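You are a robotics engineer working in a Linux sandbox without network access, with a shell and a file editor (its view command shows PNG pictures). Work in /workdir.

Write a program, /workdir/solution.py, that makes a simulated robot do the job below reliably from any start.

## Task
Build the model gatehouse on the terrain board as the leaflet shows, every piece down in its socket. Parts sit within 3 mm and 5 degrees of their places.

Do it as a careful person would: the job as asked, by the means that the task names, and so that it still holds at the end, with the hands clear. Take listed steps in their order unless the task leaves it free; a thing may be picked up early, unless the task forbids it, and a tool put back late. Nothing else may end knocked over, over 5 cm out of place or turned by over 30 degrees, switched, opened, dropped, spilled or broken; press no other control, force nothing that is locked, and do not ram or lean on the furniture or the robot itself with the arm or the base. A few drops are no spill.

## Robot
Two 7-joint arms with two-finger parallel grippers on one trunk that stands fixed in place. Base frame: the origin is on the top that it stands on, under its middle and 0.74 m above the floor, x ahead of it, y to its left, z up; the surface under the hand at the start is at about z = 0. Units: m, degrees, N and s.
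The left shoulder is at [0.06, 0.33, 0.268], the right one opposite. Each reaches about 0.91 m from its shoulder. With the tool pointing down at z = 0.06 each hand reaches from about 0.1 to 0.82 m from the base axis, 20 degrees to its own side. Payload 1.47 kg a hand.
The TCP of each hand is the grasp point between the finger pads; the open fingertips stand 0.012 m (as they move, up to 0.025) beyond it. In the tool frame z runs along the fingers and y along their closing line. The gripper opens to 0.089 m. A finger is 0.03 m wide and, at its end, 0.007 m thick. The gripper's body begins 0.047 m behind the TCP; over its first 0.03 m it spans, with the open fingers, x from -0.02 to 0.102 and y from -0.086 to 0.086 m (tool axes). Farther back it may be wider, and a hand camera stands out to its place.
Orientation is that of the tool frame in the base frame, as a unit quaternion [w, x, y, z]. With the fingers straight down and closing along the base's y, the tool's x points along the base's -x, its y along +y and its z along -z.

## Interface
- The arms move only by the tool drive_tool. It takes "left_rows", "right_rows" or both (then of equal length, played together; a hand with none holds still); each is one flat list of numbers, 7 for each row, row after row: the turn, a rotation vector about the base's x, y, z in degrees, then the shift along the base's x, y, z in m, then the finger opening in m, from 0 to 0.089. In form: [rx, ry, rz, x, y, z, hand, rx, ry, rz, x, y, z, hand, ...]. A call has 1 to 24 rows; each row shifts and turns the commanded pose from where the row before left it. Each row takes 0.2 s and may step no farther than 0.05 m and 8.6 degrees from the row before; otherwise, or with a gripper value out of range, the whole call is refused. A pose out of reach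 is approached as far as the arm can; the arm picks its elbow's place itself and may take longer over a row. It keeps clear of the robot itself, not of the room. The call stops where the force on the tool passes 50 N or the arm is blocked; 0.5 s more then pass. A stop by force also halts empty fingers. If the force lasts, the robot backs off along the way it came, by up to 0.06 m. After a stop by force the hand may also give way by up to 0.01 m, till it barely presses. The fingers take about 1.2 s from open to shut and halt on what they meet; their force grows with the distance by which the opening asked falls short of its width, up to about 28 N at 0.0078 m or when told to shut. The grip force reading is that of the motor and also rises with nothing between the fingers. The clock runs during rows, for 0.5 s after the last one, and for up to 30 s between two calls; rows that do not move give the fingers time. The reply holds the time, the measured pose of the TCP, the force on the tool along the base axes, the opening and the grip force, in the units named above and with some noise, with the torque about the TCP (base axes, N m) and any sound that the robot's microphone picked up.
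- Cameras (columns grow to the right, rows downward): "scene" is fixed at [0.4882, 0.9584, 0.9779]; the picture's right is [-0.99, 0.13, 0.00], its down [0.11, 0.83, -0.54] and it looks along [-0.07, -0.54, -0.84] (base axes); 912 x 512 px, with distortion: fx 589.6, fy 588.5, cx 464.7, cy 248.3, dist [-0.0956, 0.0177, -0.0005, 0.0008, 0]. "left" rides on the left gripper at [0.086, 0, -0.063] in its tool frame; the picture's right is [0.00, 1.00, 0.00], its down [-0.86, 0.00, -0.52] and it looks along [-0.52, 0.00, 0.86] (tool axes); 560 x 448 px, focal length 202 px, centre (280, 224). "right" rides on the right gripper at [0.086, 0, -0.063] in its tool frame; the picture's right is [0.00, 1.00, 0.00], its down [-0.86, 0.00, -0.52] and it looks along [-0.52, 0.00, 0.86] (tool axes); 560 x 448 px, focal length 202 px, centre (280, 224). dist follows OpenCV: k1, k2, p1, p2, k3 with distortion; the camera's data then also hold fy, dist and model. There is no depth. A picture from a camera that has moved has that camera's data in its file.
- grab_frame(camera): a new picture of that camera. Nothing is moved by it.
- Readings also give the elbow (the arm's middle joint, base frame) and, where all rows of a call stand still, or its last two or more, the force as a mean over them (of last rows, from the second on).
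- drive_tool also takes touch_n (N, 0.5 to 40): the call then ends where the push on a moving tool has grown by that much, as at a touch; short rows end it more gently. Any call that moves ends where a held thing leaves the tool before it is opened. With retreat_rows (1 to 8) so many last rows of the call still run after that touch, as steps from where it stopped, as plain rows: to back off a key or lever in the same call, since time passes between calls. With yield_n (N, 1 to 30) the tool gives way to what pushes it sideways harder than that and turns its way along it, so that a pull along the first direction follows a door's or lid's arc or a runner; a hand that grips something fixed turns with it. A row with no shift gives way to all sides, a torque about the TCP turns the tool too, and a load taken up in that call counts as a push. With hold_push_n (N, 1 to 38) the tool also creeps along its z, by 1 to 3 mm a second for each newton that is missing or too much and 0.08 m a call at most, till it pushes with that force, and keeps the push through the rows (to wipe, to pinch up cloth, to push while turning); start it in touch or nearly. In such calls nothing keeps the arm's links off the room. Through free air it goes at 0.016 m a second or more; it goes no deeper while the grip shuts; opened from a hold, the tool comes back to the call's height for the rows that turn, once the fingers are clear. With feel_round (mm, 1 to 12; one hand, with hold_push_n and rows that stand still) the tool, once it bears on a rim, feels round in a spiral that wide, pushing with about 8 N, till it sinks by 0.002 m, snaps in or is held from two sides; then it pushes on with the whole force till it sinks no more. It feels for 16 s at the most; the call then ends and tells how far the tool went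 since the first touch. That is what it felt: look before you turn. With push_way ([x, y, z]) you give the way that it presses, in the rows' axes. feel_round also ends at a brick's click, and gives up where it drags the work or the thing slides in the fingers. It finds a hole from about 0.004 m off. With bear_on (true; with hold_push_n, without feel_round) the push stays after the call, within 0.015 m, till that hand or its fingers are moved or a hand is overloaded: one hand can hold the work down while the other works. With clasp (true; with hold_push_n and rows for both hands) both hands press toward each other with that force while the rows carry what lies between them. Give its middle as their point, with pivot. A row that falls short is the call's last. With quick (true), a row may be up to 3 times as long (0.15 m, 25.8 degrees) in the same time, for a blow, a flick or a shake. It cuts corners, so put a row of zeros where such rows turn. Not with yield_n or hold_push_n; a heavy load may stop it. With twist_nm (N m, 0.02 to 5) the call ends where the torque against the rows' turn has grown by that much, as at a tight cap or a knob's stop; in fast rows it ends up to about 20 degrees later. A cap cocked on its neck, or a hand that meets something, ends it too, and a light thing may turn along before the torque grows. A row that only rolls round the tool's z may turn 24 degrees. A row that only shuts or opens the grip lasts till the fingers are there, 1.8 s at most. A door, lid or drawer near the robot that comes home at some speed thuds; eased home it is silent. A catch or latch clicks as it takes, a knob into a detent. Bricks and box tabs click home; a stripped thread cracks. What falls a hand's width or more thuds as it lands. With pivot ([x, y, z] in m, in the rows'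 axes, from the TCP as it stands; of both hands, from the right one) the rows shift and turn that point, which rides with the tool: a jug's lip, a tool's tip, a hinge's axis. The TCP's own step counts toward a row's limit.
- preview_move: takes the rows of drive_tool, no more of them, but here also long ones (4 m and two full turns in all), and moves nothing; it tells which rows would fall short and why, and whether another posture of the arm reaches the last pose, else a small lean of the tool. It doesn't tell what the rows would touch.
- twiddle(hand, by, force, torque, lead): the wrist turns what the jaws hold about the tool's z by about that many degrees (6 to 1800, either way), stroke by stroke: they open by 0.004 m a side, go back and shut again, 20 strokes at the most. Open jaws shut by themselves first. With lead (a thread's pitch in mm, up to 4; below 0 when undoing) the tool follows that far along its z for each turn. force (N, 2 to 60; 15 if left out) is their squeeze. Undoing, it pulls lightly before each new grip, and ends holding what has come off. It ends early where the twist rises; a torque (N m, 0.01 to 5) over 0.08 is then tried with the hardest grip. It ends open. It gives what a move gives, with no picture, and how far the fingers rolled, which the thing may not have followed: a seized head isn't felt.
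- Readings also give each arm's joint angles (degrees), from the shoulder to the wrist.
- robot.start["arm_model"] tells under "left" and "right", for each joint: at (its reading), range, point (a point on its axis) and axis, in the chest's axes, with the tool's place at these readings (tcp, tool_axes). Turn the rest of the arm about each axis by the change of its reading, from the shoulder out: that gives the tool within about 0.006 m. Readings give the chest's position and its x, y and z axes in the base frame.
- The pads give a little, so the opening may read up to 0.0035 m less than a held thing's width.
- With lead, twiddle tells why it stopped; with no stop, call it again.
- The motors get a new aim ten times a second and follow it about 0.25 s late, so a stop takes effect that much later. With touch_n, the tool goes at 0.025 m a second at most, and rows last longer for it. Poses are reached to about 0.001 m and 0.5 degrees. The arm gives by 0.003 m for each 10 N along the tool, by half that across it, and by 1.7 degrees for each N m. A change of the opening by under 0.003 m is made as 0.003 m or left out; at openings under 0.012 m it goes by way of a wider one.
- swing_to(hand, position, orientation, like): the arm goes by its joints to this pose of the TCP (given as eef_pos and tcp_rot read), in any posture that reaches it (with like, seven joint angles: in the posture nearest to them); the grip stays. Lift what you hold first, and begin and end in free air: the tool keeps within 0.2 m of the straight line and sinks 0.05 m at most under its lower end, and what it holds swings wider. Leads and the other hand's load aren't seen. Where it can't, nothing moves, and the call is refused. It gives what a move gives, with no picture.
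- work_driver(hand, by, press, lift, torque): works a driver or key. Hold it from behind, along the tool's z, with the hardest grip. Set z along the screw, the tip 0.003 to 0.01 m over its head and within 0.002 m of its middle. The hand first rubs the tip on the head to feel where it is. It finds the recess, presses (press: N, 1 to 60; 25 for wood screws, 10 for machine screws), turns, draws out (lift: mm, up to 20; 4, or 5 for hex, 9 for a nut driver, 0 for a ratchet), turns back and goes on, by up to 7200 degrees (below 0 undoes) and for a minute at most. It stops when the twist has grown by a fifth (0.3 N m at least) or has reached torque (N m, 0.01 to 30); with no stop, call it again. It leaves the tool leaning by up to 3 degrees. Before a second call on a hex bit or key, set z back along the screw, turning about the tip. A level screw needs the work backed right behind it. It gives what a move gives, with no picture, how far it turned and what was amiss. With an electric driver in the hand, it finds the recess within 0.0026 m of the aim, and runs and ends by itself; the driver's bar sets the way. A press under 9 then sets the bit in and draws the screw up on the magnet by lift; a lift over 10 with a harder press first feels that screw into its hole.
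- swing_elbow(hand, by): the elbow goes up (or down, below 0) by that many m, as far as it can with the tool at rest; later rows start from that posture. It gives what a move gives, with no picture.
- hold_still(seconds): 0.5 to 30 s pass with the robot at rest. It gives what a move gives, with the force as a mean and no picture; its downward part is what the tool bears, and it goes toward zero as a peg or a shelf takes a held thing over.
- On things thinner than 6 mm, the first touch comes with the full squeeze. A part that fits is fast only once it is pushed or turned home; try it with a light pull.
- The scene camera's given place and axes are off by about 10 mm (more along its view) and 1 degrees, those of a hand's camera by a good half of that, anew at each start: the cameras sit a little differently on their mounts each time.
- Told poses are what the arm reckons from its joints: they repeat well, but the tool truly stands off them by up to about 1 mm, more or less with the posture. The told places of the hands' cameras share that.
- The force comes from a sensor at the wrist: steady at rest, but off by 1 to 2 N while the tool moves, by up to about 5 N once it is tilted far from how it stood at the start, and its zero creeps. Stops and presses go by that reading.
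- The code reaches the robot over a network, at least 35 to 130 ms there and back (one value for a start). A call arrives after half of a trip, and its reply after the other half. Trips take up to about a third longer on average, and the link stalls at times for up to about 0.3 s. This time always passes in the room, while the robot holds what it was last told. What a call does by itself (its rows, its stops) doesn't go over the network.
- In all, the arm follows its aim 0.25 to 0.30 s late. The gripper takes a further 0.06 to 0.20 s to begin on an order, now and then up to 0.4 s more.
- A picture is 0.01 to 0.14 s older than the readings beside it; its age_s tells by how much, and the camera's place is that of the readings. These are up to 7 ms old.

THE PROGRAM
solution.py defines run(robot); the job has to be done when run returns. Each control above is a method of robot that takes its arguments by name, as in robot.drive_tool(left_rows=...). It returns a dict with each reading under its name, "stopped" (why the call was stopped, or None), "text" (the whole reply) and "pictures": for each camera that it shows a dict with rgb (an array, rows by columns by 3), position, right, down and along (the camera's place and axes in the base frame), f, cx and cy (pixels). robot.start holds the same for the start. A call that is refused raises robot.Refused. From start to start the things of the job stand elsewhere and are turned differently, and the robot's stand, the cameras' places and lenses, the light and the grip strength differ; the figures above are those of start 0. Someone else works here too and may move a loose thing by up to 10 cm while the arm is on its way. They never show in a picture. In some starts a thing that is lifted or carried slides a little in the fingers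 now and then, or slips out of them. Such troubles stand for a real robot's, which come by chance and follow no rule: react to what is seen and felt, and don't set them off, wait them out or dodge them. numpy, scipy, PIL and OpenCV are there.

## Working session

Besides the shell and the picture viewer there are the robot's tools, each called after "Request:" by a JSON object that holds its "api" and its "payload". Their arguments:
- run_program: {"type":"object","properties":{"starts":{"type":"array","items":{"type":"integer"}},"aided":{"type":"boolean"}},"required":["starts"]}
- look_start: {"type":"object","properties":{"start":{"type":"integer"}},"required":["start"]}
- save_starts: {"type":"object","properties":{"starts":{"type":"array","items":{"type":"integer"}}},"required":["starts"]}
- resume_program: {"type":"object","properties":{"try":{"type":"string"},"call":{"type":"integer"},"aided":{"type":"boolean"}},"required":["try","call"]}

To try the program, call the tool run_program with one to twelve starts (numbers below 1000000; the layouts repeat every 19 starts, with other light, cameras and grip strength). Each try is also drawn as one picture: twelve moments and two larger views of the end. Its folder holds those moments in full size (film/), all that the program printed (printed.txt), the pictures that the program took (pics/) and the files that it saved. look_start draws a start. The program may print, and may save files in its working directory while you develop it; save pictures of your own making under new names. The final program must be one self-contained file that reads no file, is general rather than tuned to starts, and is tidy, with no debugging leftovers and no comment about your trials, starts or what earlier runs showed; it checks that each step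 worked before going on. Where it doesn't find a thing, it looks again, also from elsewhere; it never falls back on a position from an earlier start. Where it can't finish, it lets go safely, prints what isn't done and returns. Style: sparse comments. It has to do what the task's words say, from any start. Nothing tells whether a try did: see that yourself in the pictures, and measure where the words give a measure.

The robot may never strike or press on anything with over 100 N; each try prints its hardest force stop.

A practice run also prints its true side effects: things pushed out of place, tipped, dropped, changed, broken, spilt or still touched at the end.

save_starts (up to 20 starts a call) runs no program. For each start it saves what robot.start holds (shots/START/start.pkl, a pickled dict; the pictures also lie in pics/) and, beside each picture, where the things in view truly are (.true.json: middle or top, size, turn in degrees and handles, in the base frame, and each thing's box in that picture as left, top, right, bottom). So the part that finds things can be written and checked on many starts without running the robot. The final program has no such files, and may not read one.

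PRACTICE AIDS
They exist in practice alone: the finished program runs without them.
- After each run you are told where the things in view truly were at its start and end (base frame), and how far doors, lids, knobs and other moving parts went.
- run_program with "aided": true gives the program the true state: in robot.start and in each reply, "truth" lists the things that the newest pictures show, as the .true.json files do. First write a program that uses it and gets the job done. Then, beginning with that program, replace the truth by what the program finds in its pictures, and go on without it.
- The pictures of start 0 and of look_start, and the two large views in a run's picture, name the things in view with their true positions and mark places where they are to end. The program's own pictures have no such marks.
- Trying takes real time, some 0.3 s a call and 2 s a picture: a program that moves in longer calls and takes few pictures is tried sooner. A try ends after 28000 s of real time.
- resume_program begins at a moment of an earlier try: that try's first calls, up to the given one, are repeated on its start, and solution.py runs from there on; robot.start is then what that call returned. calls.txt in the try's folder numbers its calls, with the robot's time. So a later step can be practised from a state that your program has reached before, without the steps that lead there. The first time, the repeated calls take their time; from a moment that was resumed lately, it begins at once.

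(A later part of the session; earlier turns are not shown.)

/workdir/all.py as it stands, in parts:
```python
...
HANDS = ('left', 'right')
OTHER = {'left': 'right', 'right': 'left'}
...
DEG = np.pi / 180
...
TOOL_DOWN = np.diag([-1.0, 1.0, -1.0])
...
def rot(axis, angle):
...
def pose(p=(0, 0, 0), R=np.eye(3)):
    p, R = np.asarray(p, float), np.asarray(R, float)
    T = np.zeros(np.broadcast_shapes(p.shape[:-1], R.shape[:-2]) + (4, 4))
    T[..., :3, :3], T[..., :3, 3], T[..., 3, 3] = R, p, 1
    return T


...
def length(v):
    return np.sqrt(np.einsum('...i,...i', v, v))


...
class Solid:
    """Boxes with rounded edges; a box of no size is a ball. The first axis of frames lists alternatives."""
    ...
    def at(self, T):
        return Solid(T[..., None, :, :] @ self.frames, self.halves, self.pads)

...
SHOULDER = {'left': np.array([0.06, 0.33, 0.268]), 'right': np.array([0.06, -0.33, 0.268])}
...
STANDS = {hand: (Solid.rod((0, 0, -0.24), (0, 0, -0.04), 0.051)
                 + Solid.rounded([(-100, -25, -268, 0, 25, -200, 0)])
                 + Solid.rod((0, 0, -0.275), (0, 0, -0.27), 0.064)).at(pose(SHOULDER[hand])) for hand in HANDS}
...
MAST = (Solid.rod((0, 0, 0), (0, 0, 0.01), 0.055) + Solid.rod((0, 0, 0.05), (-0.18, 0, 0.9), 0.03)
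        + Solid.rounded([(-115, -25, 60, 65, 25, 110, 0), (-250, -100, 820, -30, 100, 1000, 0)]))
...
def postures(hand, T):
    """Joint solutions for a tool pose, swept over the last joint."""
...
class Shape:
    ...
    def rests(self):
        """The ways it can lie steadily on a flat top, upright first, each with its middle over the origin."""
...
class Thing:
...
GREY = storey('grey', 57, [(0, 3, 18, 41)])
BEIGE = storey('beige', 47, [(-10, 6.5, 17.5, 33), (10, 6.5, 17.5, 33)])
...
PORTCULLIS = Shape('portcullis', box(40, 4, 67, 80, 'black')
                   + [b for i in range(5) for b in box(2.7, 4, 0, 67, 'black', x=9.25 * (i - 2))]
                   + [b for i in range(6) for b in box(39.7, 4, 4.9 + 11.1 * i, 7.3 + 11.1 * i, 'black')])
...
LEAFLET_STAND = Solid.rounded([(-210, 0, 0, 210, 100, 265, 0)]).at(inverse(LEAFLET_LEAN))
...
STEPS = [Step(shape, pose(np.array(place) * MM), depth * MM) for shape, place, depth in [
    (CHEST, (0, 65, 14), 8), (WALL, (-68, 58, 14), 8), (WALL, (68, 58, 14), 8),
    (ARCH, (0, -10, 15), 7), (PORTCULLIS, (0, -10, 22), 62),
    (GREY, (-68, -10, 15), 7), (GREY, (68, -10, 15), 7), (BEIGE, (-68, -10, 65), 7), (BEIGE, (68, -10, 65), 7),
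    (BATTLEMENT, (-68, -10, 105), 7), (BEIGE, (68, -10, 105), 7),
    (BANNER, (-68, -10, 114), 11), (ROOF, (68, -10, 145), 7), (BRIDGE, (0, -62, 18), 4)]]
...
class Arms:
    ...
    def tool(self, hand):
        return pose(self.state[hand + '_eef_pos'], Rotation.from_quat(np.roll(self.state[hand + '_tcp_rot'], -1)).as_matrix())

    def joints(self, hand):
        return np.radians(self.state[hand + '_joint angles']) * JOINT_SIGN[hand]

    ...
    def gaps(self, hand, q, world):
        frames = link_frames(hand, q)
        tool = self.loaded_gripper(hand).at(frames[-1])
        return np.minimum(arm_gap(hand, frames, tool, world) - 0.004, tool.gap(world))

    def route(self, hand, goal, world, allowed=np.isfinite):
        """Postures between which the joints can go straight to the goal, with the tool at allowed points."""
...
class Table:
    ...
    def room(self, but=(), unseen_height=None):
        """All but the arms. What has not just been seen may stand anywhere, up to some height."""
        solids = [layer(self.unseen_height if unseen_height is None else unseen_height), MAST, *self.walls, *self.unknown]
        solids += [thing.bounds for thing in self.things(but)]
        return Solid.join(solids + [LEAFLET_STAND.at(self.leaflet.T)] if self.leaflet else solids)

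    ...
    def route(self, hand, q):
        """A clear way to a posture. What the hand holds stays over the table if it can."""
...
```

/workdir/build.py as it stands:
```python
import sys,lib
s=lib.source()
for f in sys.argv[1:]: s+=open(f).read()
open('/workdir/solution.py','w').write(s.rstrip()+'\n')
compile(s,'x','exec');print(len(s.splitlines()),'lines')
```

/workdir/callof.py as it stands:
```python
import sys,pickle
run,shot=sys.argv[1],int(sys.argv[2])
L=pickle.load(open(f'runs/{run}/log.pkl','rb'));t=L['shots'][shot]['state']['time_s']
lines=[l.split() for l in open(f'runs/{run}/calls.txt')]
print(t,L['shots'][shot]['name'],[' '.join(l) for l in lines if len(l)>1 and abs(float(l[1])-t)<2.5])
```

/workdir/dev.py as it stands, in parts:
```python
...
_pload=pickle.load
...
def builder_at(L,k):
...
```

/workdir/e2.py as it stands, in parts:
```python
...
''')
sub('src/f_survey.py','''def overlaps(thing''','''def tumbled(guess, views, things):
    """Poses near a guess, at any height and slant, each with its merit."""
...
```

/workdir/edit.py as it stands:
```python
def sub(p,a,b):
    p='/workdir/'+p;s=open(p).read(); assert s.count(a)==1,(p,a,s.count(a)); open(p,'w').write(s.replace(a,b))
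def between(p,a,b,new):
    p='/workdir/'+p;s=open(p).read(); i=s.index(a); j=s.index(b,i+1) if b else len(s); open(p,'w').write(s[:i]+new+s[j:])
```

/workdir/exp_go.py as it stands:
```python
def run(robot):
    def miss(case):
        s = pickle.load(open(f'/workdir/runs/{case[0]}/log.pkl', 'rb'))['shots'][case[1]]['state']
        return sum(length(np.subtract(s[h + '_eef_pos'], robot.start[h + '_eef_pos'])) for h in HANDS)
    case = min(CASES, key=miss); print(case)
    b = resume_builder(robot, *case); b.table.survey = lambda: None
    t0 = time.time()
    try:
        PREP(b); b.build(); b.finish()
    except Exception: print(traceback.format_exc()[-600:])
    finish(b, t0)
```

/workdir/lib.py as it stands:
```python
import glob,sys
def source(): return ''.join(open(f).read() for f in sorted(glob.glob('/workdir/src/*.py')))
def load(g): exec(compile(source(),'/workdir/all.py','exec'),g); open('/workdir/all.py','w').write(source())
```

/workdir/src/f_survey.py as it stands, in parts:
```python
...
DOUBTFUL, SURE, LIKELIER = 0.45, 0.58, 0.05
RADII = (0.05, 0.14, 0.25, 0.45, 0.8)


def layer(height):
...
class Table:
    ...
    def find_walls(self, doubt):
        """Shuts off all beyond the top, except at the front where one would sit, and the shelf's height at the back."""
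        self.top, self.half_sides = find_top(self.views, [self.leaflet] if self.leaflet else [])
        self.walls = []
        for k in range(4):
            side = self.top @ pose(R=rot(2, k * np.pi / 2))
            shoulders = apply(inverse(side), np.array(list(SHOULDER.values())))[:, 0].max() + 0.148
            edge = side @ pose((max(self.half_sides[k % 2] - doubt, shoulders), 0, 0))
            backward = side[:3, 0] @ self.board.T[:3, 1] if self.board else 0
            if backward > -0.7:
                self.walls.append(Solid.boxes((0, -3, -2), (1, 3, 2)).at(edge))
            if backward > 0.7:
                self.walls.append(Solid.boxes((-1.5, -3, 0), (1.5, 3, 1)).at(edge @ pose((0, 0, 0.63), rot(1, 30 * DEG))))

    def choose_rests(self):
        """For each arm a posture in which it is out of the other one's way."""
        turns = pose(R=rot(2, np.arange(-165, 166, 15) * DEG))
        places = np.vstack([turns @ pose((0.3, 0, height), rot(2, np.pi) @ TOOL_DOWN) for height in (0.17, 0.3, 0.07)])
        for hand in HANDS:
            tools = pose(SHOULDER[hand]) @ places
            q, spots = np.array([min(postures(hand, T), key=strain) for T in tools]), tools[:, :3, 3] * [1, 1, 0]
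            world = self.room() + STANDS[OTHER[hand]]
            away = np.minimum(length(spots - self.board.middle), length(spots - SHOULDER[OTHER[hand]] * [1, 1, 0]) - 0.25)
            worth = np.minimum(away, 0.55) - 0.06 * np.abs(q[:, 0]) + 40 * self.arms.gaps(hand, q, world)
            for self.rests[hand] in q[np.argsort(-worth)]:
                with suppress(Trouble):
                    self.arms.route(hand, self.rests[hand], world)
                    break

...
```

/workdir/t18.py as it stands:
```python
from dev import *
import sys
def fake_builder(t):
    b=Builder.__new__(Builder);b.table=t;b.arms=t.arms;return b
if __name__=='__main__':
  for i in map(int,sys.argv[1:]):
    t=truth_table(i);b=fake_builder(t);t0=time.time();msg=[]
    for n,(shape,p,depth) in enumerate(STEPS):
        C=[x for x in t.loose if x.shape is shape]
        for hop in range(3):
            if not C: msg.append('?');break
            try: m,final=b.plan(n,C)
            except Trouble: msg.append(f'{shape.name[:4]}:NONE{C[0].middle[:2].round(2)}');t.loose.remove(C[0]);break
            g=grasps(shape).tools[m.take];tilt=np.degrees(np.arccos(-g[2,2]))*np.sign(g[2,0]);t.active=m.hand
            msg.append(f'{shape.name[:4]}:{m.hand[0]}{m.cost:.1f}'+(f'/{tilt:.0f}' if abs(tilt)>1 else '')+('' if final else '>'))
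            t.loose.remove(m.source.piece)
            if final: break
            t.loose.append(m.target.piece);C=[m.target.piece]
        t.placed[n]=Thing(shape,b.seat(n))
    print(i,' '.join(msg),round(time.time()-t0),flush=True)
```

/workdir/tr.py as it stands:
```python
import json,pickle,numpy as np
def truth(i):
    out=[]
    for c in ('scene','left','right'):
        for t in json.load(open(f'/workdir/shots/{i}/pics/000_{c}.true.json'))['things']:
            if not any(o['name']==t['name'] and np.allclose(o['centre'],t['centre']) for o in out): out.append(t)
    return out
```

View /workdir/runs/030_start35/film.png

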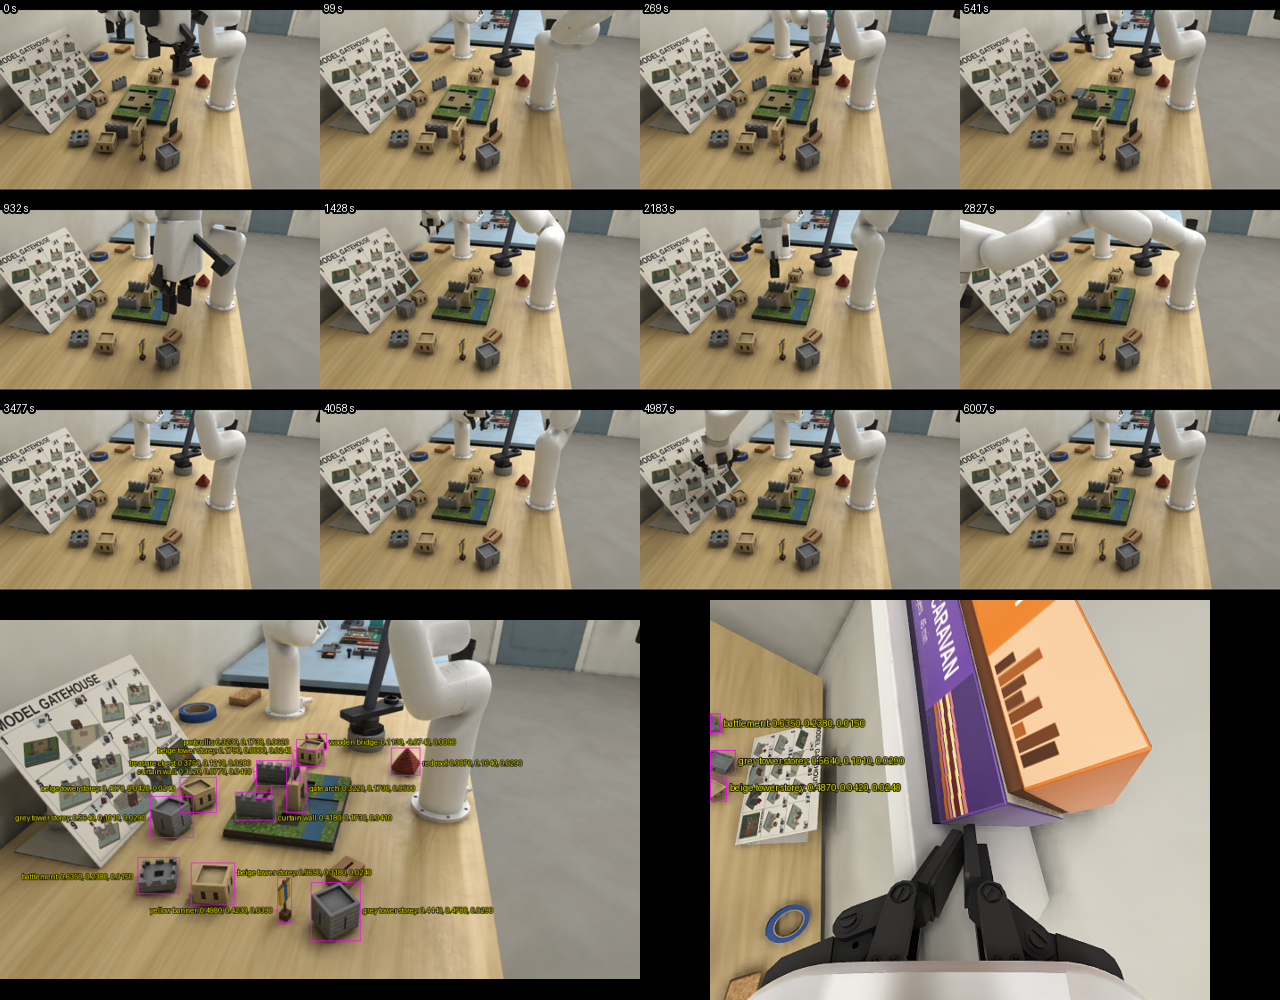

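```bash
cd /workdir && export OMP_NUM_THREADS=1 && cat > t49.py <<'E'
from dev import *
from dev import _pload
for d,h in (('030_start35','right'),('030_start19','right'),('017_start7','left'),('015_start11','left')):
    L=_pload(open(f'runs/{d}/log.pkl','rb'))
    for s in L['shots'][:2]:
        if s['picture']['rgb'].ndim<3: s['picture']['rgb']=cv2.imdecode(s['picture']['rgb'],1)
    k=next(k for k,s in enumerate(L['shots']) if s['world'] and s['world']['loose'])
    b=builder_at(L,k);t=b.table;t.loose=[];b.arms.state=L['shots'][7]['state']
    turns = pose(R=rot(2, np.arange(-165, 166, 15) * DEG))
    places = np.vstack([turns @ pose((0.3, 0, height), rot(2, np.pi) @ TOOL_DOWN) for height in (0.17, 0.3, 0.07)])
    tools = pose(SHOULDER[h]) @ places
    q, spots = np.array([min(postures(h, T), key=strain) for T in tools]), tools[:, :3, 3] * [1, 1, 0]
    world = t.room() + STANDS[OTHER[h]]
    away = np.minimum(length(spots - t.board.middle), length(spots - SHOULDER[OTHER[h]] * [1, 1, 0]) - 0.25)
    g=b.arms.gaps(h,q,world);worth = np.minimum(away, 0.55) - 0.06 * np.abs(q[:, 0]) + 40 * g
    print(d,'now',b.arms.gaps(h,b.arms.joints(h)[None],world))
    for j in np.argsort(-worth)[:9]:
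        try: b.arms.route(h,q[j],world);ok=True
        except Trouble: ok=False
        parts=[round(float(b.arms.gaps(h,q[j][None],w)[0]),3) for w in (*t.walls,MAST,LEAFLET_STAND.at(t.leaflet.T))]
        print('  ',tools[j,:3,3].round(2),away[j].round(2),g[j].round(3),worth[j].round(2),ok,parts,np.degrees(q[j]).round())
E
timeout 500 python3 t49.py
```

```text
030_start35 now [0.026]
   [ 0.32 -0.18  0.44] 0.32 0.026 1.33 True [0.026, 0.026, 0.026, 0.026, 0.026, 0.026] [ 30. -30.   0. 110.   0. 100.   0.]
   [ 0.27 -0.12  0.44] 0.25 0.026 1.24 True [0.026, 0.026, 0.026, 0.026, 0.026, 0.026] [ 45. -30.   0. 110.   0. 100.   0.]
   [ 0.27 -0.12  0.34] 0.25 0.026 1.24 True [0.026, 0.026, 0.026, 0.026, 0.026, 0.026] [ 45. -35.   0. 130.   0.  85.   0.]
   [-0.2  -0.18  0.44] 0.32 0.026 1.21 True [0.026, 0.026, 0.026, 0.026, 0.026, 0.026] [150. -30.   0. 110.   0. 100.   0.]
   [-0.2  -0.18  0.57] 0.32 0.026 1.21 False [0.026, 0.026, 0.026, 0.026, 0.026, 0.026] [150. -14.   0.  72.   0. 123.   0.]
   [-0.2  -0.18  0.34] 0.32 0.026 1.21 False [0.026, 0.026, 0.026, 0.026, 0.026, 0.026] [150. -35.   0. 130.   0.  85.   0.]
   [ 0.21 -0.07  0.44] 0.18 0.026 1.15 True [0.026, 0.026, 0.026, 0.026, 0.026, 0.026] [ 60. -30.   0. 110.   0. 100.   0.]
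   [ 0.21 -0.07  0.34] 0.18 0.026 1.15 True [0.026, 0.026, 0.026, 0.026, 0.026, 0.026] [ 60. -35.   0. 130.   0.  85.   0.]
   [ 0.36 -0.33  0.34] 0.47 0.016 1.1 True [0.026, 0.016, 0.026, 0.026, 0.026, 0.026] [  0. -35.   0. 130.   0.  85.   0.]
030_start19 now [-0.10084842]
   [-0.15 -0.12  0.34] 0.25 0.017 0.79 True [0.026, 0.018, 0.026, 0.026, 0.017, 0.026] [135. -35.   0. 130.   0.  85.   0.]
   [-0.15 -0.12  0.44] 0.25 0.015 0.69 False [0.026, 0.018, 0.026, 0.026, 0.015, 0.026] [135. -30.   0. 110.   0. 100.   0.]
   [ 0.06 -0.03  0.57] 0.11 0.012 0.48 True [0.026, 0.022, 0.026, 0.012, 0.026, 0.026] [ 90. -14.   0.  72.   0. 123.   0.]
   [ 0.14 -0.04  0.44] 0.13 0.009 0.42 True [0.026, 0.009, 0.026, 0.026, 0.026, 0.026] [ 75. -30.   0. 110.   0. 100.   0.]
   [ 0.06 -0.03  0.44] 0.11 0.003 0.13 True [0.026, 0.003, 0.026, 0.026, 0.026, 0.026] [ 90. -30.   0. 110.   0. 100.   0.]
   [ 0.21 -0.07  0.44] 0.18 -0.001 0.08 True [0.026, -0.001, 0.026, 0.026, 0.026, 0.026] [ 60. -30.   0. 110.   0. 100.   0.]
   [-0.02 -0.04  0.44] 0.13 0.001 0.08 True [0.026, 0.001, 0.026, 0.026, 0.004, 0.026] [105. -30.   0. 110.   0. 100.   0.]
   [ 0.27 -0.12  0.44] 0.25 -0.004 0.03 True [0.026, -0.004, 0.026, 0.026, 0.026, 0.026] [ 45. -30.   0. 110.   0. 100.   0.]
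   [ 0.06 -0.03  0.34] 0.11 -0.003 -0.1 True [0.026, -0.003, 0.026, 0.026, 0.01, 0.026] [ 90. -35.   0. 130.   0.  85.   0.]
017_start7 now [0.026]
   [-0.15  0.12  0.34] 0.25 0.017 0.79 False [0.026, 0.026, 0.018, 0.026, 0.017, 0.026] [-135.  -35.    0.  130.    0.   85.    0.]
   [-0.15  0.12  0.44] 0.25 0.015 0.7 False [0.026, 0.026, 0.018, 0.026, 0.015, 0.026] [-135.  -30.    0.  110.    0.  100.    0.]
   [0.14 0.04 0.44] 0.13 0.009 0.42 True [0.026, 0.026, 0.009, 0.026, 0.026, 0.026] [-75. -30.   0. 110.   0. 100.   0.]
   [0.06 0.03 0.57] 0.11 0.008 0.34 True [0.026, 0.008, 0.022, 0.026, 0.026, 0.026] [-90. -14.   0.  72.   0. 123.   0.]
   [0.06 0.03 0.44] 0.11 0.003 0.13 True [0.026, 0.026, 0.003, 0.026, 0.026, 0.026] [-90. -30.   0. 110.   0. 100.   0.]
   [0.21 0.07 0.44] 0.18 -0.001 0.08 True [0.026, 0.026, -0.001, 0.026, 0.026, 0.026] [-60. -30.   0. 110.   0. 100.   0.]
   [-0.02  0.04  0.44] 0.13 0.001 0.08 False [0.026, 0.026, 0.001, 0.026, 0.004, 0.026] [-105.  -30.    0.  110.    0.  100.    0.]
   [0.27 0.12 0.44] 0.25 -0.004 0.03 True [0.026, 0.026, -0.004, 0.026, 0.026, 0.026] [-45. -30.   0. 110.   0. 100.   0.]
   [0.06 0.03 0.34] 0.11 -0.003 -0.1 True [0.026, 0.026, -0.003, 0.026, 0.01, 0.026] [-90. -35.   0. 130.   0.  85.   0.]
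015_start11 now [-0.0005224]
   [0.36 0.33 0.34] 0.39 0.01 0.8 False [0.026, 0.026, 0.01, 0.026, 0.026, 0.026] [  0. -35.   0. 130.   0.  85.   0.]
   [0.35 0.25 0.34] 0.32 -0.002 0.24 True [0.026, -0.002, 0.005, 0.026, 0.026, 0.026] [-15. -35.   0. 130.   0.  85.   0.]
   [-0.15  0.12  0.44] 0.25 0.003 0.22 False [0.026, 0.003, 0.004, 0.009, 0.015, 0.026] [-135.  -30.    0.  110.    0.  100.    0.]
   [-0.15  0.12  0.34] 0.25 -0.003 -0.01 False [0.026, -0.003, 0.026, 0.009, 0.017, 0.026] [-135.  -35.    0.  130.    0.   85.    0.]
   [-0.02  0.04  0.44] 0.13 -0.002 -0.06 False [0.026, -0.001, -0.002, 0.026, 0.004, 0.026] [-105.  -30.    0.  110.    0.  100.    0.]
   [0.06 0.03 0.44] 0.11 -0.004 -0.16 True [0.026, -0.004, -0.003, 0.026, 0.026, 0.026] [-90. -30.   0. 110.   0. 100.   0.]
   [-0.09  0.07  0.34] 0.18 -0.012 -0.42 False [0.026, -0.012, 0.023, 0.026, -0.008, 0.026] [-120.  -35.    0.  130.    0.   85.    0.]
   [0.35 0.25 0.44] 0.32 -0.018 -0.42 True [0.026, 0.005, -0.018, 0.026, 0.026, 0.026] [-15. -30.   0. 110.   0. 100.   0.]
   [0.35 0.41 0.34] 0.47 -0.023 -0.47 True [0.026, -0.023, 0.016, 0.026, 0.026, 0.026] [ 15. -35.   0. 130.   0.  85.   0.]
```

```bash
cd /workdir && export OMP_NUM_THREADS=1 && python3 - <<'E'
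from edit import *
sub('src/f_survey.py','pose((0, 0, 0.63), rot(1, 30 * DEG))','pose((0, 0, 0.66), rot(1, 25 * DEG))')
sub('src/f_survey.py','''        places = np.vstack([turns @ pose((0.3, 0, height), rot(2, np.pi) @ TOOL_DOWN) for height in (0.17, 0.3, 0.07)])
''','''        places = np.vstack([turns @ pose((reach, 0, height), rot(2, np.pi) @ TOOL_DOWN)
                            for reach, height in ((0.3, 0.17), (0.3, 0.3), (0.3, 0.07), (0.37, 0.1))])
''')
sub('t49.py','''turns @ pose((0.3, 0, height), rot(2, np.pi) @ TOOL_DOWN) for height in (0.17, 0.3, 0.07)])''','''turns @ pose((r, 0, height), rot(2, np.pi) @ TOOL_DOWN) for r,height in ((0.3, 0.17), (0.3, 0.3), (0.3, 0.07), (0.37, 0.1))])''')
sub('t49.py','[:9]','[:5]')
sub('t49.py',"b.arms.gaps(h,b.arms.joints(h)[None],world))","b.arms.gaps(h,b.arms.joints(h)[None],world),b.arms.tool(h)[:3,3].round(2),np.degrees(b.arms.joints(h)).round(),[round(float(b.arms.gaps(h,b.arms.joints(h)[None],w)[0]),3) for w in (*t.walls,MAST,LEAFLET_STAND.at(t.leaflet.T))])")
E
timeout 280 python3 t49.py; timeout 280 python3 t48.py | cut -c1-200
```

```text
030_start35 now [0.026] [0.39 0.04 0.37] [ 48.   5.   1.  88.   0.  87. 120.] [0.026, 0.026, 0.026, 0.026, 0.026, 0.026]
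   [ 0.42 -0.23  0.37] 0.41 0.026 1.43 True [0.026, 0.026, 0.026, 0.026, 0.026, 0.026] [ 15. -20.   0. 114.   0.  86.   0.]
   [ 0.32 -0.18  0.44] 0.32 0.026 1.33 True [0.026, 0.026, 0.026, 0.026, 0.026, 0.026] [ 30. -30.   0. 110.   0. 100.   0.]
   [ 0.38 -0.15  0.37] 0.32 0.026 1.32 True [0.026, 0.026, 0.026, 0.026, 0.026, 0.026] [ 30. -20.   0. 114.   0.  86.   0.]
   [ 0.27 -0.12  0.44] 0.25 0.026 1.24 True [0.026, 0.026, 0.026, 0.026, 0.026, 0.026] [ 45. -30.   0. 110.   0. 100.   0.]
   [ 0.27 -0.12  0.34] 0.25 0.026 1.24 True [0.026, 0.026, 0.026, 0.026, 0.026, 0.026] [ 45. -35.   0. 130.   0.  85.   0.]
030_start19 now [-0.10084842] [ 0.33 -0.33  0.37] [ 62. -55. -32. 126. -27. 103. 115.] [0.026, -0.101, 0.014, 0.026, 0.026, 0.026]
   [ 0.38 -0.15  0.37] 0.32 0.026 1.33 True [0.026, 0.026, 0.026, 0.026, 0.026, 0.026] [ 30. -20.   0. 114.   0.  86.   0.]
   [ 0.32 -0.07  0.37] 0.23 0.026 1.22 True [0.026, 0.026, 0.026, 0.026, 0.026, 0.026] [ 45. -20.   0. 114.   0.  86.   0.]
   [ 0.25 -0.01  0.37] 0.14 0.026 1.11 True [0.026, 0.026, 0.026, 0.026, 0.026, 0.026] [ 60. -20.   0. 114.   0.  86.   0.]
   [ 0.42 -0.23  0.37] 0.42 0.017 1.09 True [0.026, 0.017, 0.026, 0.026, 0.026, 0.026] [ 15. -20.   0. 114.   0.  86.   0.]
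   [0.16 0.03 0.37] 0.07 0.025 0.98 True [0.026, 0.025, 0.026, 0.026, 0.026, 0.026] [ 75. -20.   0. 114.   0.  86.   0.]
017_start7 now [0.026] [ 0.39 -0.04  0.37] [ -41.    4.   -7.   90.    0.   87. -120.] [0.026, 0.026, 0.026, 0.026, 0.026, 0.026]
   [0.38 0.15 0.37] 0.32 0.026 1.33 True [0.026, 0.026, 0.026, 0.026, 0.026, 0.026] [-30. -20.   0. 114.   0.  86.   0.]
   [0.32 0.07 0.37] 0.23 0.026 1.22 True [0.026, 0.026, 0.026, 0.026, 0.026, 0.026] [-45. -20.   0. 114.   0.  86.   0.]
   [0.25 0.01 0.37] 0.14 0.026 1.11 True [0.026, 0.026, 0.026, 0.026, 0.026, 0.026] [-60. -20.   0. 114.   0.  86.   0.]
   [0.42 0.23 0.37] 0.42 0.017 1.09 True [0.024, 0.026, 0.017, 0.026, 0.026, 0.026] [-15. -20.   0. 114.   0.  86.   0.]
   [ 0.16 -0.03  0.37] 0.07 0.025 0.98 True [0.026, 0.026, 0.025, 0.026, 0.026, 0.026] [-75. -20.   0. 114.   0.  86.   0.]
015_start11 now [0.00488862] [0.37 0.13 0.37] [ -39.  -20.    4.  114.    2.   86. -120.] [0.026, 0.005, 0.019, 0.026, 0.026, 0.026]
   [0.36 0.33 0.34] 0.39 0.026 1.43 True [0.026, 0.026, 0.026, 0.026, 0.026, 0.026] [  0. -35.   0. 130.   0.  85.   0.]
   [ 0.16 -0.03  0.37] 0.07 0.026 1.03 True [0.026, 0.026, 0.026, 0.026, 0.026, 0.026] [-75. -20.   0. 114.   0.  86.   0.]
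   [0.42 0.23 0.37] 0.28 0.014 0.82 True [0.026, 0.017, 0.014, 0.026, 0.026, 0.026] [-15. -20.   0. 114.   0.  86.   0.]
   [0.43 0.33 0.37] 0.37 0.01 0.79 True [0.026, 0.026, 0.01, 0.026, 0.026, 0.026] [  0. -20.   0. 114.   0.  86.   0.]
   [ 0.06 -0.04  0.37] 0.04 0.021 0.79 True [0.026, 0.026, 0.026, 0.026, 0.021, 0.026] [-90. -20.   0. 114.   0.  86.   0.]
18 030_start37 1 l [0.026, 0.026, 0.026] [0.27 0.54 0.44]->[0.38 0.51 0.37] board 0.59->0.57 r [0.026, 0.026, 0.026] [ 0.21 -0.59  0.44]->[ 0.32 -0.59  0.37] board 0.55->0.54 used 0.016
16 030_start35 1 l [0.026, 0.026, 0.026] [0.06 0.63 0.44]->[0.16 0.69 0.37] board 0.54->0.55 r [0.026, -0.129, 0.026] [ 0.36 -0.33  0.57]->[ 0.42 -0.23  0.37] board 0.50->0.41 used 0.016
8 030_start27 1 l [0.026, 0.026, 0.026] [0.21 0.59 0.44]->[0.32 0.59 0.37] board 0.55->0.54 r [0.026, 0.026, 0.026] [ 0.27 -0.54  0.44]->[ 0.38 -0.52  0.37] board 0.59->0.57 used 0.013
6 030_start25 1 l [0.026, 0.026, 0.026] [0.21 0.59 0.44]->[0.32 0.59 0.37] board 0.55->0.54 r [0.026, 0.026, 0.026] [ 0.27 -0.54  0.44]->[ 0.38 -0.52  0.37] board 0.59->0.57 used 0.023
3 030_start22 1 l [0.026, 0.026, 0.026] [-0.02  0.62  0.44]->[0.16 0.69 0.37] board 0.57->0.55 r [0.026, -0.011, 0.026] [ 0.36 -0.33  0.44]->[ 0.36 -0.33  0.34] board 0.50->0.50 used -0.012
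0 030_start19 1 l [0.026, 0.026, 0.026] [-0.09  0.59  0.44]->[-0.04  0.69  0.37] board 0.57->0.58 r [0.026, -0.123, 0.026] [ 0.35 -0.25  0.57]->[ 0.38 -0.15  0.37] board 0.56->0.45 used 0.026
17 025_start17 1 l [0.026, 0.026, 0.026] [0.21 0.59 0.44]->[0.32 0.59 0.37] board 0.55->0.54 r [0.026, 0.026, 0.026] [ 0.27 -0.54  0.44]->[ 0.38 -0.52  0.37] board 0.59->0.57 used 0.026
5 023_start5 1 l [0.026, 0.026, 0.026] [-0.23  0.41  0.57]->[-0.2   0.59  0.37] board 0.51->0.55 r [0.026, 0.026, 0.026] [ 0.36 -0.33  0.44]->[ 0.43 -0.33  0.37] board 0.64->0.65 used 0.026
4 019_start4 1 l [0.026, 0.026, 0.026] [-0.15  0.54  0.44]->[-0.04  0.69  0.37] board 0.55->0.56 r [0.026, 0.026, 0.026] [ 0.36 -0.33  0.44]->[ 0.43 -0.33  0.37] board 0.58->0.59 used 0.025
15 019_start15 1 l [0.026, 0.026, 0.026] [-0.02  0.62  0.44]->[0.16 0.69 0.37] board 0.55->0.55 r [0.026, 0.026, 0.026] [ 0.35 -0.41  0.44]->[ 0.42 -0.43  0.37] board 0.56->0.60 used 0.02
14 019_start14 1 l [0.026, 0.026, 0.026] [-0.15  0.54  0.44]->[-0.04  0.69  0.37] board 0.55->0.56 r [0.026, 0.026, 0.026] [ 0.36 -0.33  0.44]->[ 0.43 -0.33  0.37] board 0.58->0.59 used 0.023
13 019_start13 1 l [0.026, 0.026, 0.026] [0.27 0.54 0.44]->[0.38 0.51 0.37] board 0.59->0.57 r [0.026, 0.026, 0.026] [ 0.21 -0.59  0.44]->[ 0.32 -0.59  0.37] board 0.55->0.54 used 0.014
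9 017_start9 1 l [0.026, 0.026, 0.026] [-0.15  0.54  0.44]->[-0.04  0.69  0.37] board 0.55->0.56 r [0.026, 0.026, 0.026] [ 0.36 -0.33  0.44]->[ 0.43 -0.33  0.37] board 0.58->0.59 used 0.025
7 017_start7 1 l [0.026, -0.126, 0.026] [0.35 0.25 0.57]->[0.38 0.15 0.37] board 0.56->0.45 r [0.026, 0.026, 0.026] [-0.09 -0.59  0.44]->[-0.04 -0.69  0.37] board 0.57->0.58 used 0.012
1 017_start1 1 l [0.026, 0.026, 0.026] [0.06 0.63 0.44]->[0.16 0.69 0.37] board 0.54->0.55 r [0.026, -0.011, 0.026] [ 0.36 -0.33  0.44]->[ 0.42 -0.23  0.37] board 0.50->0.41 used 0.026
2 015_start2 1 l [0.026, 0.026, 0.026] [-0.23  0.41  0.57]->[-0.2   0.59  0.37] board 0.55->0.57 r [0.026, 0.026, 0.026] [ 0.36 -0.33  0.44]->[ 0.43 -0.33  0.37] board 0.68->0.69 used 0.011
12 015_start12 1 l [0.026, 0.026, 0.026] [0.27 0.54 0.44]->[0.38 0.51 0.37] board 0.59->0.57 r [0.026, 0.026, 0.026] [ 0.21 -0.59  0.44]->[ 0.32 -0.59  0.37] board 0.55->0.54 used 0.016
11 015_start11 1 l [0.026, -0.022, 0.026] [0.36 0.33 0.44]->[0.36 0.33 0.34] board 0.39->0.39 r [0.026, 0.026, 0.026] same used 0.022
10 015_start10 1 l [0.026, 0.026, 0.026] [0.14 0.62 0.44]->[0.25 0.65 0.37] board 0.54->0.56 r [0.026, -0.011, 0.026] [ 0.36 -0.33  0.44]->[ 0.36 -0.33  0.34] board 0.44->0.44 used 0.018
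```

```bash
cd /workdir && export OMP_NUM_THREADS=1 && python3 - <<'E'
from edit import *
sub('src/f_survey.py','''            worth = np.minimum(away, 0.55) - 0.06 * np.abs(q[:, 0]) + 40 * self.arms.gaps(hand, q, world)
''','''            worth = np.minimum(away, 0.55) - 0.06 * np.abs(q[:, 0]) - 1.5 * length(places[:, :2, 3])
            worth += 40 * self.arms.gaps(hand, q, world)
''')
E
timeout 280 python3 t48.py | cut -c1-200; timeout 290 python3 t18.py 0 7 11 16 10
```

```text
18 030_start37 1 l [0.026, 0.026, 0.026] [0.27 0.54 0.44]->[0.27 0.54 0.57] board 0.59->0.59 r [0.026, 0.026, 0.026] same used 0.016
16 030_start35 1 l [0.026, 0.026, 0.026] same r [0.026, -0.129, 0.026] [ 0.36 -0.33  0.57]->[ 0.32 -0.18  0.44] board 0.50->0.35 used 0.016
8 030_start27 1 l [0.026, 0.026, 0.026] same r [0.026, 0.026, 0.026] same used 0.013
6 030_start25 1 l [0.026, 0.026, 0.026] same r [0.026, 0.026, 0.026] same used 0.023
3 030_start22 1 l [0.026, 0.026, 0.026] [-0.02  0.62  0.44]->[0.06 0.63 0.44] board 0.57->0.54 r [0.026, -0.011, 0.026] [ 0.36 -0.33  0.44]->[ 0.36 -0.33  0.34] board 0.50->0.50 used -0.012
0 030_start19 1 l [0.026, 0.026, 0.026] same r [0.026, -0.123, 0.026] [ 0.35 -0.25  0.57]->[ 0.38 -0.15  0.37] board 0.56->0.45 used 0.026
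17 025_start17 1 l [0.026, 0.026, 0.026] same r [0.026, 0.026, 0.026] same used 0.026
5 023_start5 1 l [0.026, 0.026, 0.026] same r [0.026, 0.026, 0.026] same used 0.026
4 019_start4 1 l [0.026, 0.026, 0.026] [-0.15  0.54  0.44]->[-0.15  0.54  0.57] board 0.55->0.55 r [0.026, 0.026, 0.026] same used 0.025
15 019_start15 1 l [0.026, 0.026, 0.026] same r [0.026, 0.026, 0.026] same used 0.02
14 019_start14 1 l [0.026, 0.026, 0.026] [-0.15  0.54  0.44]->[-0.15  0.54  0.57] board 0.55->0.55 r [0.026, 0.026, 0.026] same used 0.023
13 019_start13 1 l [0.026, 0.026, 0.026] [0.27 0.54 0.44]->[0.27 0.54 0.57] board 0.59->0.59 r [0.026, 0.026, 0.026] same used 0.014
9 017_start9 1 l [0.026, 0.026, 0.026] [-0.15  0.54  0.44]->[-0.15  0.54  0.57] board 0.55->0.55 r [0.026, 0.026, 0.026] same used 0.025
7 017_start7 1 l [0.026, -0.126, 0.026] [0.35 0.25 0.57]->[0.38 0.15 0.37] board 0.56->0.45 r [0.026, 0.026, 0.026] [-0.09 -0.59  0.44]->[-0.09 -0.59  0.34] board 0.57->0.57 used 0.012
1 017_start1 1 l [0.026, 0.026, 0.026] same r [0.026, -0.011, 0.023] [ 0.36 -0.33  0.44]->[ 0.36 -0.33  0.34] board 0.50->0.50 used 0.026
2 015_start2 1 l [0.026, 0.026, 0.026] same r [0.026, 0.026, 0.026] same used 0.011
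12 015_start12 1 l [0.026, 0.026, 0.026] [0.27 0.54 0.44]->[0.27 0.54 0.57] board 0.59->0.59 r [0.026, 0.026, 0.026] same used 0.016
11 015_start11 1 l [0.026, -0.022, 0.026] [0.36 0.33 0.44]->[0.36 0.33 0.34] board 0.39->0.39 r [0.026, 0.026, 0.026] same used 0.022
10 015_start10 1 l [0.026, 0.026, 0.026] same r [0.026, -0.011, 0.026] [ 0.36 -0.33  0.44]->[ 0.36 -0.33  0.34] board 0.44->0.44 used 0.018
0 ches:l2.1 curt:l0.9 curt:r1.5 gate:l1.3 port:l3.9 grey:l1.8 grey:l2.0 beig:l0.8 beig:l1.1/-15 batt:l1.0 beig:r1.1 bann:l3.1/30 roof:l1.8/-15 brid:l3.0 42
7 ches:r1.7 curt:r0.9 curt:r1.0 gate:l2.4/-15 port:r4.7 grey:r2.0 grey:r3.3/15 beig:r0.9 beig:r0.8 batt:r1.0 beig:r0.9 bann:r3.3/15 roof:r1.4 brid:r7.6/30> brid:r3.0 43
11 ches:l2.4/15 curt:r2.3/15 curt:r4.1/45 gate:r2.2/-30 port:r4.1 grey:r2.0 grey:l2.1 beig:l0.8 beig:l1.7/30 batt:l0.9 beig:r2.0/30 bann:r3.0/15 roof:r1.3 brid:r2.7/-15 46
16 ches:r1.8 curt:r0.9 curt:l1.7 gate:l1.0 port:l3.9 grey:l1.8 grey:l2.0 beig:l0.8 beig:l0.8 batt:l1.1 beig:l0.9 bann:l2.8/15 roof:r2.1/-15 brid:r4.9 32
10 ches:r3.1/-15 curt:r1.0 curt:l1.3/-15 gate:l1.1 port:l4.0 grey:l1.9 grey:l2.5/-15 beig:l0.9 beig:l1.1 batt:l1.0 beig:r1.9/-15 bann:r3.1/30 roof:r1.7 brid:r4.7 63
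```

```bash
cd /workdir && export OMP_NUM_THREADS=1 && python3 - <<'E'
from edit import *
between('src/f_survey.py','''        turns = pose(R=rot(2, np.arange(-165, 166, 15) * DEG))''','''            for self.rests[hand] in''','''        turns = pose(R=rot(2, np.arange(-165, 166, 15) * DEG))
        places = np.vstack([turns @ pose(place, rot(2, np.pi) @ TOOL_DOWN) for place in REST_PLACES])
        rank = np.arange(len(places)) // len(turns)
        for hand in HANDS:
            tools = pose(SHOULDER[hand]) @ places
            q, spots = np.array([min(postures(hand, T), key=strain) for T in tools]), tools[:, :3, 3] * [1, 1, 0]
            world = self.room() + STANDS[OTHER[hand]]
            away = np.minimum(length(spots - self.board.middle), length(spots - SHOULDER[OTHER[hand]] * [1, 1, 0]) - 0.25)
            worth = np.minimum(away, 0.55) - 0.06 * np.abs(q[:, 0]) - 0.025 * rank + 40 * self.arms.gaps(hand, q, world)
''')
sub('src/f_survey.py','''RADII = (0.05, 0.14, 0.25, 0.45, 0.8)
''','''RADII = (0.05, 0.14, 0.25, 0.45, 0.8)
REST_PLACES = [(0.3, 0, 0.17), (0.3, 0, 0.07), (0.3, 0, 0.3), (0.37, 0, 0.1)]  # From the shoulder, the best first.
''')
E
timeout 280 python3 t48.py | cut -c1-200 | grep -- "->"; python3 build.py tail_dbg.py exp_cfg.py tail_drop.py; cat exp_cfg.py
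```

```text
16 030_start35 1 l [0.026, 0.026, 0.026] same r [0.026, -0.129, 0.026] [ 0.36 -0.33  0.57]->[ 0.42 -0.23  0.37] board 0.50->0.41 used 0.016
3 030_start22 1 l [0.026, 0.026, 0.026] [-0.02  0.62  0.44]->[0.06 0.63 0.44] board 0.57->0.54 r [0.026, -0.011, 0.026] [ 0.36 -0.33  0.44]->[ 0.36 -0.33  0.34] board 0.50->0.50 used -0.012
0 030_start19 1 l [0.026, 0.026, 0.026] same r [0.026, -0.123, 0.026] [ 0.35 -0.25  0.57]->[ 0.38 -0.15  0.37] board 0.56->0.45 used 0.026
5 023_start5 1 l [0.026, 0.026, 0.026] [-0.23  0.41  0.57]->[-0.23  0.41  0.44] board 0.51->0.51 r [0.026, 0.026, 0.026] same used 0.026
7 017_start7 1 l [0.026, -0.126, 0.026] [0.35 0.25 0.57]->[0.38 0.15 0.37] board 0.56->0.45 r [0.026, 0.026, 0.026] same used 0.012
1 017_start1 1 l [0.026, 0.026, 0.026] same r [0.026, -0.011, 0.023] [ 0.36 -0.33  0.44]->[ 0.36 -0.33  0.34] board 0.50->0.50 used 0.026
2 015_start2 1 l [0.026, 0.026, 0.026] [-0.23  0.41  0.57]->[-0.23  0.41  0.44] board 0.55->0.55 r [0.026, 0.026, 0.026] same used 0.011
11 015_start11 1 l [0.026, -0.022, 0.026] [0.36 0.33 0.44]->[0.36 0.33 0.34] board 0.39->0.39 r [0.026, 0.026, 0.026] same used 0.022
10 015_start10 1 l [0.026, 0.026, 0.026] same r [0.026, -0.011, 0.026] [ 0.36 -0.33  0.44]->[ 0.36 -0.33  0.34] board 0.44->0.44 used 0.018
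2153 lines
SEED, CHANCE = 1, {'*': .25, 4: .1, 9: .4, 11: .5, 13: .4}
```

```bash
cd /workdir && export OMP_NUM_THREADS=1 && grep -n -A12 "INJECT portcullis" runs/030_start35/notes.txt | cut -c1-170; grep -n -A14 "INJECT grey" runs/030_start22/notes.txt | cut -c1-170; grep -n "INJECT" runs/030_start37/notes.txt;  grep -A14 "INJECT beige" runs/030_start37/notes.txt | cut -c1-170
```

```text
218:  INJECT portcullis [0.313, 0.182, 0.182]
219-  !call drive_tool the portcullis slipped out of the fingers
220-! place Dropped the portcullis slipped out of the fingers
221-  picture 86 left
222-  picture 87 left
223-  picture 88 left
224-  picture 89 left
225-  study portcullis [0.343, 0.169, 0.124] -> 0.44 [0.329, 0.159, 0.095] cpu 186
226-  picture 90 left
227-  picture 91 left
228-  picture 92 left
229-  picture 93 left
230-  picture 94 left
281:  INJECT grey storey [0.346, 0.112, 0.185]
282-  !call drive_tool the grey storey slipped out of the fingers
283-! place Dropped the grey storey slipped out of the fingers
284-  picture 97 left
285-  picture 98 left
286-  picture 99 left
287-  picture 100 left
288-  picture 101 left
289-  picture 102 left
290-  picture 103 left
291-  picture 104 left
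292-  picture 105 left
293-  picture 106 left
294-  picture 107 left
295-  picture 108 left
89:  INJECT curtain wall [0.452, 0.167, 0.176]
307:  INJECT beige storey [0.343, 0.036, 0.151]
408:  INJECT beige storey [0.358, -0.042, 0.231]
  INJECT beige storey [0.343, 0.036, 0.151]
  !call drive_tool the beige storey slipped out of the fingers
! place Dropped the beige storey slipped out of the fingers
  picture 108 left
  picture 109 left
  picture 110 left
  picture 111 left
  study beige storey [0.386, 0.142, 0.026] -> 0.76 [0.386, 0.143, 0.026] cpu 197
  FOUND beige storey [0.386, 0.143, 0.026] up [1.0, 0.0, 0.0]
  picture 112 left
  model moved [-0.3, -0.1, 0.0] 0.0 rest [-0.0, 0.0, -0.3] [0.1, 0.0, -0.0] ev 0.79
  picture 113 left
  model moved [0.0, 0.1, 0.0] -0.0 rest [0.0, 0.0, -0.1] [-0.0, 0.0, 0.0] ev 0.88
  seated 0 False views 2 merit 0.55
  seated 1 True views 2 merit 0.78
--
  INJECT beige storey [0.358, -0.042, 0.231]
  !call drive_tool the beige storey slipped out of the fingers
! place Dropped the beige storey slipped out of the fingers
  picture 135 right
  picture 136 right
  picture 137 right
  picture 138 right
  study beige storey [0.258, -0.039, 0.046] -> 0.43 [0.248, -0.063, 0.052] cpu 241
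  picture 139 right
  picture 140 right
  picture 141 right
  study beige storey [0.35, 0.092, 0.024] -> 0.37 [0.366, 0.1, 0.026] cpu 251
  picture 142 right
  picture 143 right
  picture 144 right
```

```bash
cd /workdir && export OMP_NUM_THREADS=1 && python3 callof.py 030_start35 86; python3 callof.py 030_start22 97; python3 callof.py 030_start37 135; cat > exp_cfg.py <<'E'

CASES=[('030_start35',86),('030_start22',97),('030_start37',135)]
def PREP(b):
    n=len(b.table.placed);hand=b.table.active
    shape,p={4:(PORTCULLIS,(.313,.182,.13)),5:(GREY,(.346,.112,.15))}.get(n,(BEIGE,(.358,-.042,.2)))
    b.table.lost.append(Thing(shape,pose(p)@pose(-shape.middle)));b.checked=False
    b.table.unknown=UNKNOWN.get(shape.name,[])
    del STEPS[max(n+2,8):]
UNKNOWN={}
E
grep -h "^stock" runs/030_start{35,22,37}/notes.txt; grep -c . runs/030_start37/notes.txt; grep -e "^STEP" runs/030_start37/notes.txt | cut -c1-60 | head -20
```

```text
738.1 left ['391 737.0 s swing_to', '392 738.1 s hold_still', '393 738.2 s grab_frame']
870.2 left ['450 867.8 s drive_tool', '451 869.1 s swing_to', '452 870.2 s hold_still', '453 870.3 s grab_frame']
1047.9 right ['569 1046.8 s swing_to', '570 1047.9 s hold_still', '571 1048.0 s grab_frame']
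stock 15 unknown [([0.16, -0.48], [0.14, 0.09]), ([0.31, -0.44], [0.14, 0.15])]
stock 15 unknown [([0.13, -0.48], [0.15, 0.17]), ([0.2, -0.58], [0.05, 0.04]), ([0.33, -0.44], [0.15, 0.12])]
stock 15 unknown [([0.58, -0.69], [0.05, 0.06]), ([0.65, -0.65], [0.1, 0.17]), ([0.73, -0.5], [0.15, 0.13])]
1206
STEP 0 chest t=196 right cost 4.4 at [0.14, -0.41, 0.01] gra
STEP 1 curtain wall t=264 right cost 1.2 at [0.28, -0.46, 0.
STEP 2 curtain wall t=306 left cost 1.3 at [0.37, 0.37, 0.03
STEP 2 no move
STEP 2 curtain wall t=466 left cost 5.7 at [0.46, 0.22, 0.01
STEP 2 curtain wall t=532 left cost 0.9 at [0.53, 0.27, 0.03
STEP 3 gate arch t=574 left cost 3.9 at [0.33, 0.16, 0.01] g
STEP 4 portcullis t=626 left cost 4.0 at [0.39, 0.28, 0.04] 
STEP 5 grey storey t=670 left cost 2.0 at [0.48, -0.14, 0.03
STEP 5 grey storey t=728 left cost 2.1 at [0.51, -0.23, 0.03
STEP 6 grey storey t=769 left cost 2.3 at [0.15, 0.14, 0.03]
STEP 7 beige storey t=808 left cost 0.8 at [0.47, 0.15, 0.02
STEP 7 beige storey t=891 left cost 0.9 at [0.38, -0.25, 0.0
STEP 8 beige storey t=930 right cost 1.1 at [0.36, -0.35, 0.
STEP 9 battlement t=973 right cost 1.0 at [0.5, -0.04, 0.01]
STEP 10 beige storey t=1014 right cost 2.6 at [0.39, 0.14, 0
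STEP 0 no move
STEP 0 no move
STEP 0 no move
STEP 0 chest t=4169 right cost 8.5 at [0.26, -0.05, 0.03] gr
```

```bash
cd /workdir && export OMP_NUM_THREADS=1 && cat > exp_cfg.py <<'E'

CASES=[('030_start35',86),('030_start22',97),('030_start37',135)]
def PREP(b):
    n=len(b.table.placed);hand=b.table.active
    shape,p,U={4:(PORTCULLIS,(.313,.182,.13),[([0.16, -0.48], [0.14, 0.09]), ([0.31, -0.44], [0.14, 0.15])]),5:(GREY,(.346,.112,.15),[([0.13, -0.48], [0.15, 0.17]), ([0.33, -0.44], [0.15, 0.12])])}.get(n,(BEIGE,(.358,-.042,.2),[([0.65, -0.65], [0.15, 0.17]), ([0.73, -0.5], [0.15, 0.13])]))
    b.table.lost.append(Thing(shape,pose(p)@pose(-shape.middle)));b.checked=False
    b.table.unknown=[Solid(pose((*m,.025))[None],np.r_[s,.05]/2) for m,s in U]
    del STEPS[n+1+(n<6):]
E
python3 build.py tail_dbg.py exp_head.py exp_cfg.py exp_go.py
```

```text
2154 lines
```

Request:
{"api": "resume_program", "payload": {"try": "030_start35", "call": 393, "aided": true}}

```text
start 35: the program ran to its end; ended at 2229 s after 648 calls; force stops 0; side effects: none; picture: runs/031_start35/film.png
truly, at the start (base frame, m): grey tower storey middle [0.444, 0.478, 0.029], turned -2.0 degrees; grey tower storey middle [0.564, 0.101, 0.029], turned 30.0 degrees; beige tower storey middle [0.569, 0.318, 0.024], turned 53.0 degrees; beige tower storey middle [0.487, 0.042, 0.024], turned -79.0 degrees; beige tower storey middle [0.179, 0.0, 0.024], turned 35.0 degrees; battlement middle [0.635, 0.238, 0.015], turned -23.0 degrees; yellow banner middle [0.498, 0.423, 0.039], turned 27.0 degrees; red roof middle [0.007, 0.164, 0.029], turned 121.0 degrees; gate arch middle [0.459, 0.336, 0.035], turned 39.0 degrees; portcullis middle [0.367, 0.403, 0.044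], turned -162.0 degrees; curtain wall middle [0.518, 0.284, 0.027], turned 52.0 degrees; curtain wall middle [0.362, -0.023, 0.027], turned 105.0 degrees; wooden bridge middle [0.113, -0.074, 0.009], turned -17.0 degrees; treasure chest middle [0.115, 0.084, 0.014], turned 139.0 degrees; terrain board middle [0.329, 0.166, 0.011], turned -135.0 degrees; gatehouse leaflet middle [0.627, -0.065, 0.133], turned -137.0 degrees
truly, at the end (base frame, m): grey tower storey middle [0.37, 0.221, 0.044], turned -135.0 degrees; grey tower storey middle [0.564, 0.101, 0.029], turned 30.0 degrees; beige tower storey middle [0.569, 0.318, 0.024], turned 53.0 degrees; beige tower storey middle [0.487, 0.042, 0.024], turned -79.0 degrees; beige tower storey middle [0.178, 0.001, 0.024], turned 35.0 degrees; battlement middle [0.635, 0.238, 0.015], turned -23.0 degrees; yellow banner middle [0.498, 0.423, 0.039], turned 27.0 degrees; red roof middle [0.007, 0.164, 0.029], turned 121.0 degrees; gate arch middle [0.321, 0.173, 0.05], turned 45.0 degrees; portcullis middle [0.321, 0.174, 0.062], turned -135.0 degrees; curtain wall middle [0.418, 0.172, 0.041], turned 45.0 degrees; curtain wall middle [0.32, 0.077, 0.041], turned 46.0 degrees; wooden bridge middle [0.113, -0.074, 0.009], turned -17.0 degrees; treasure chest middle [0.374, 0.119, 0.028], turned -135.0 degrees
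('030_start35', 86)
Trouble: the portcullis is not where it was.
rim hits 2 feels 3 slides 0 placed 6 views 163 calls 487 time 2228.8 real 1584 cpu 529 MB 555
```

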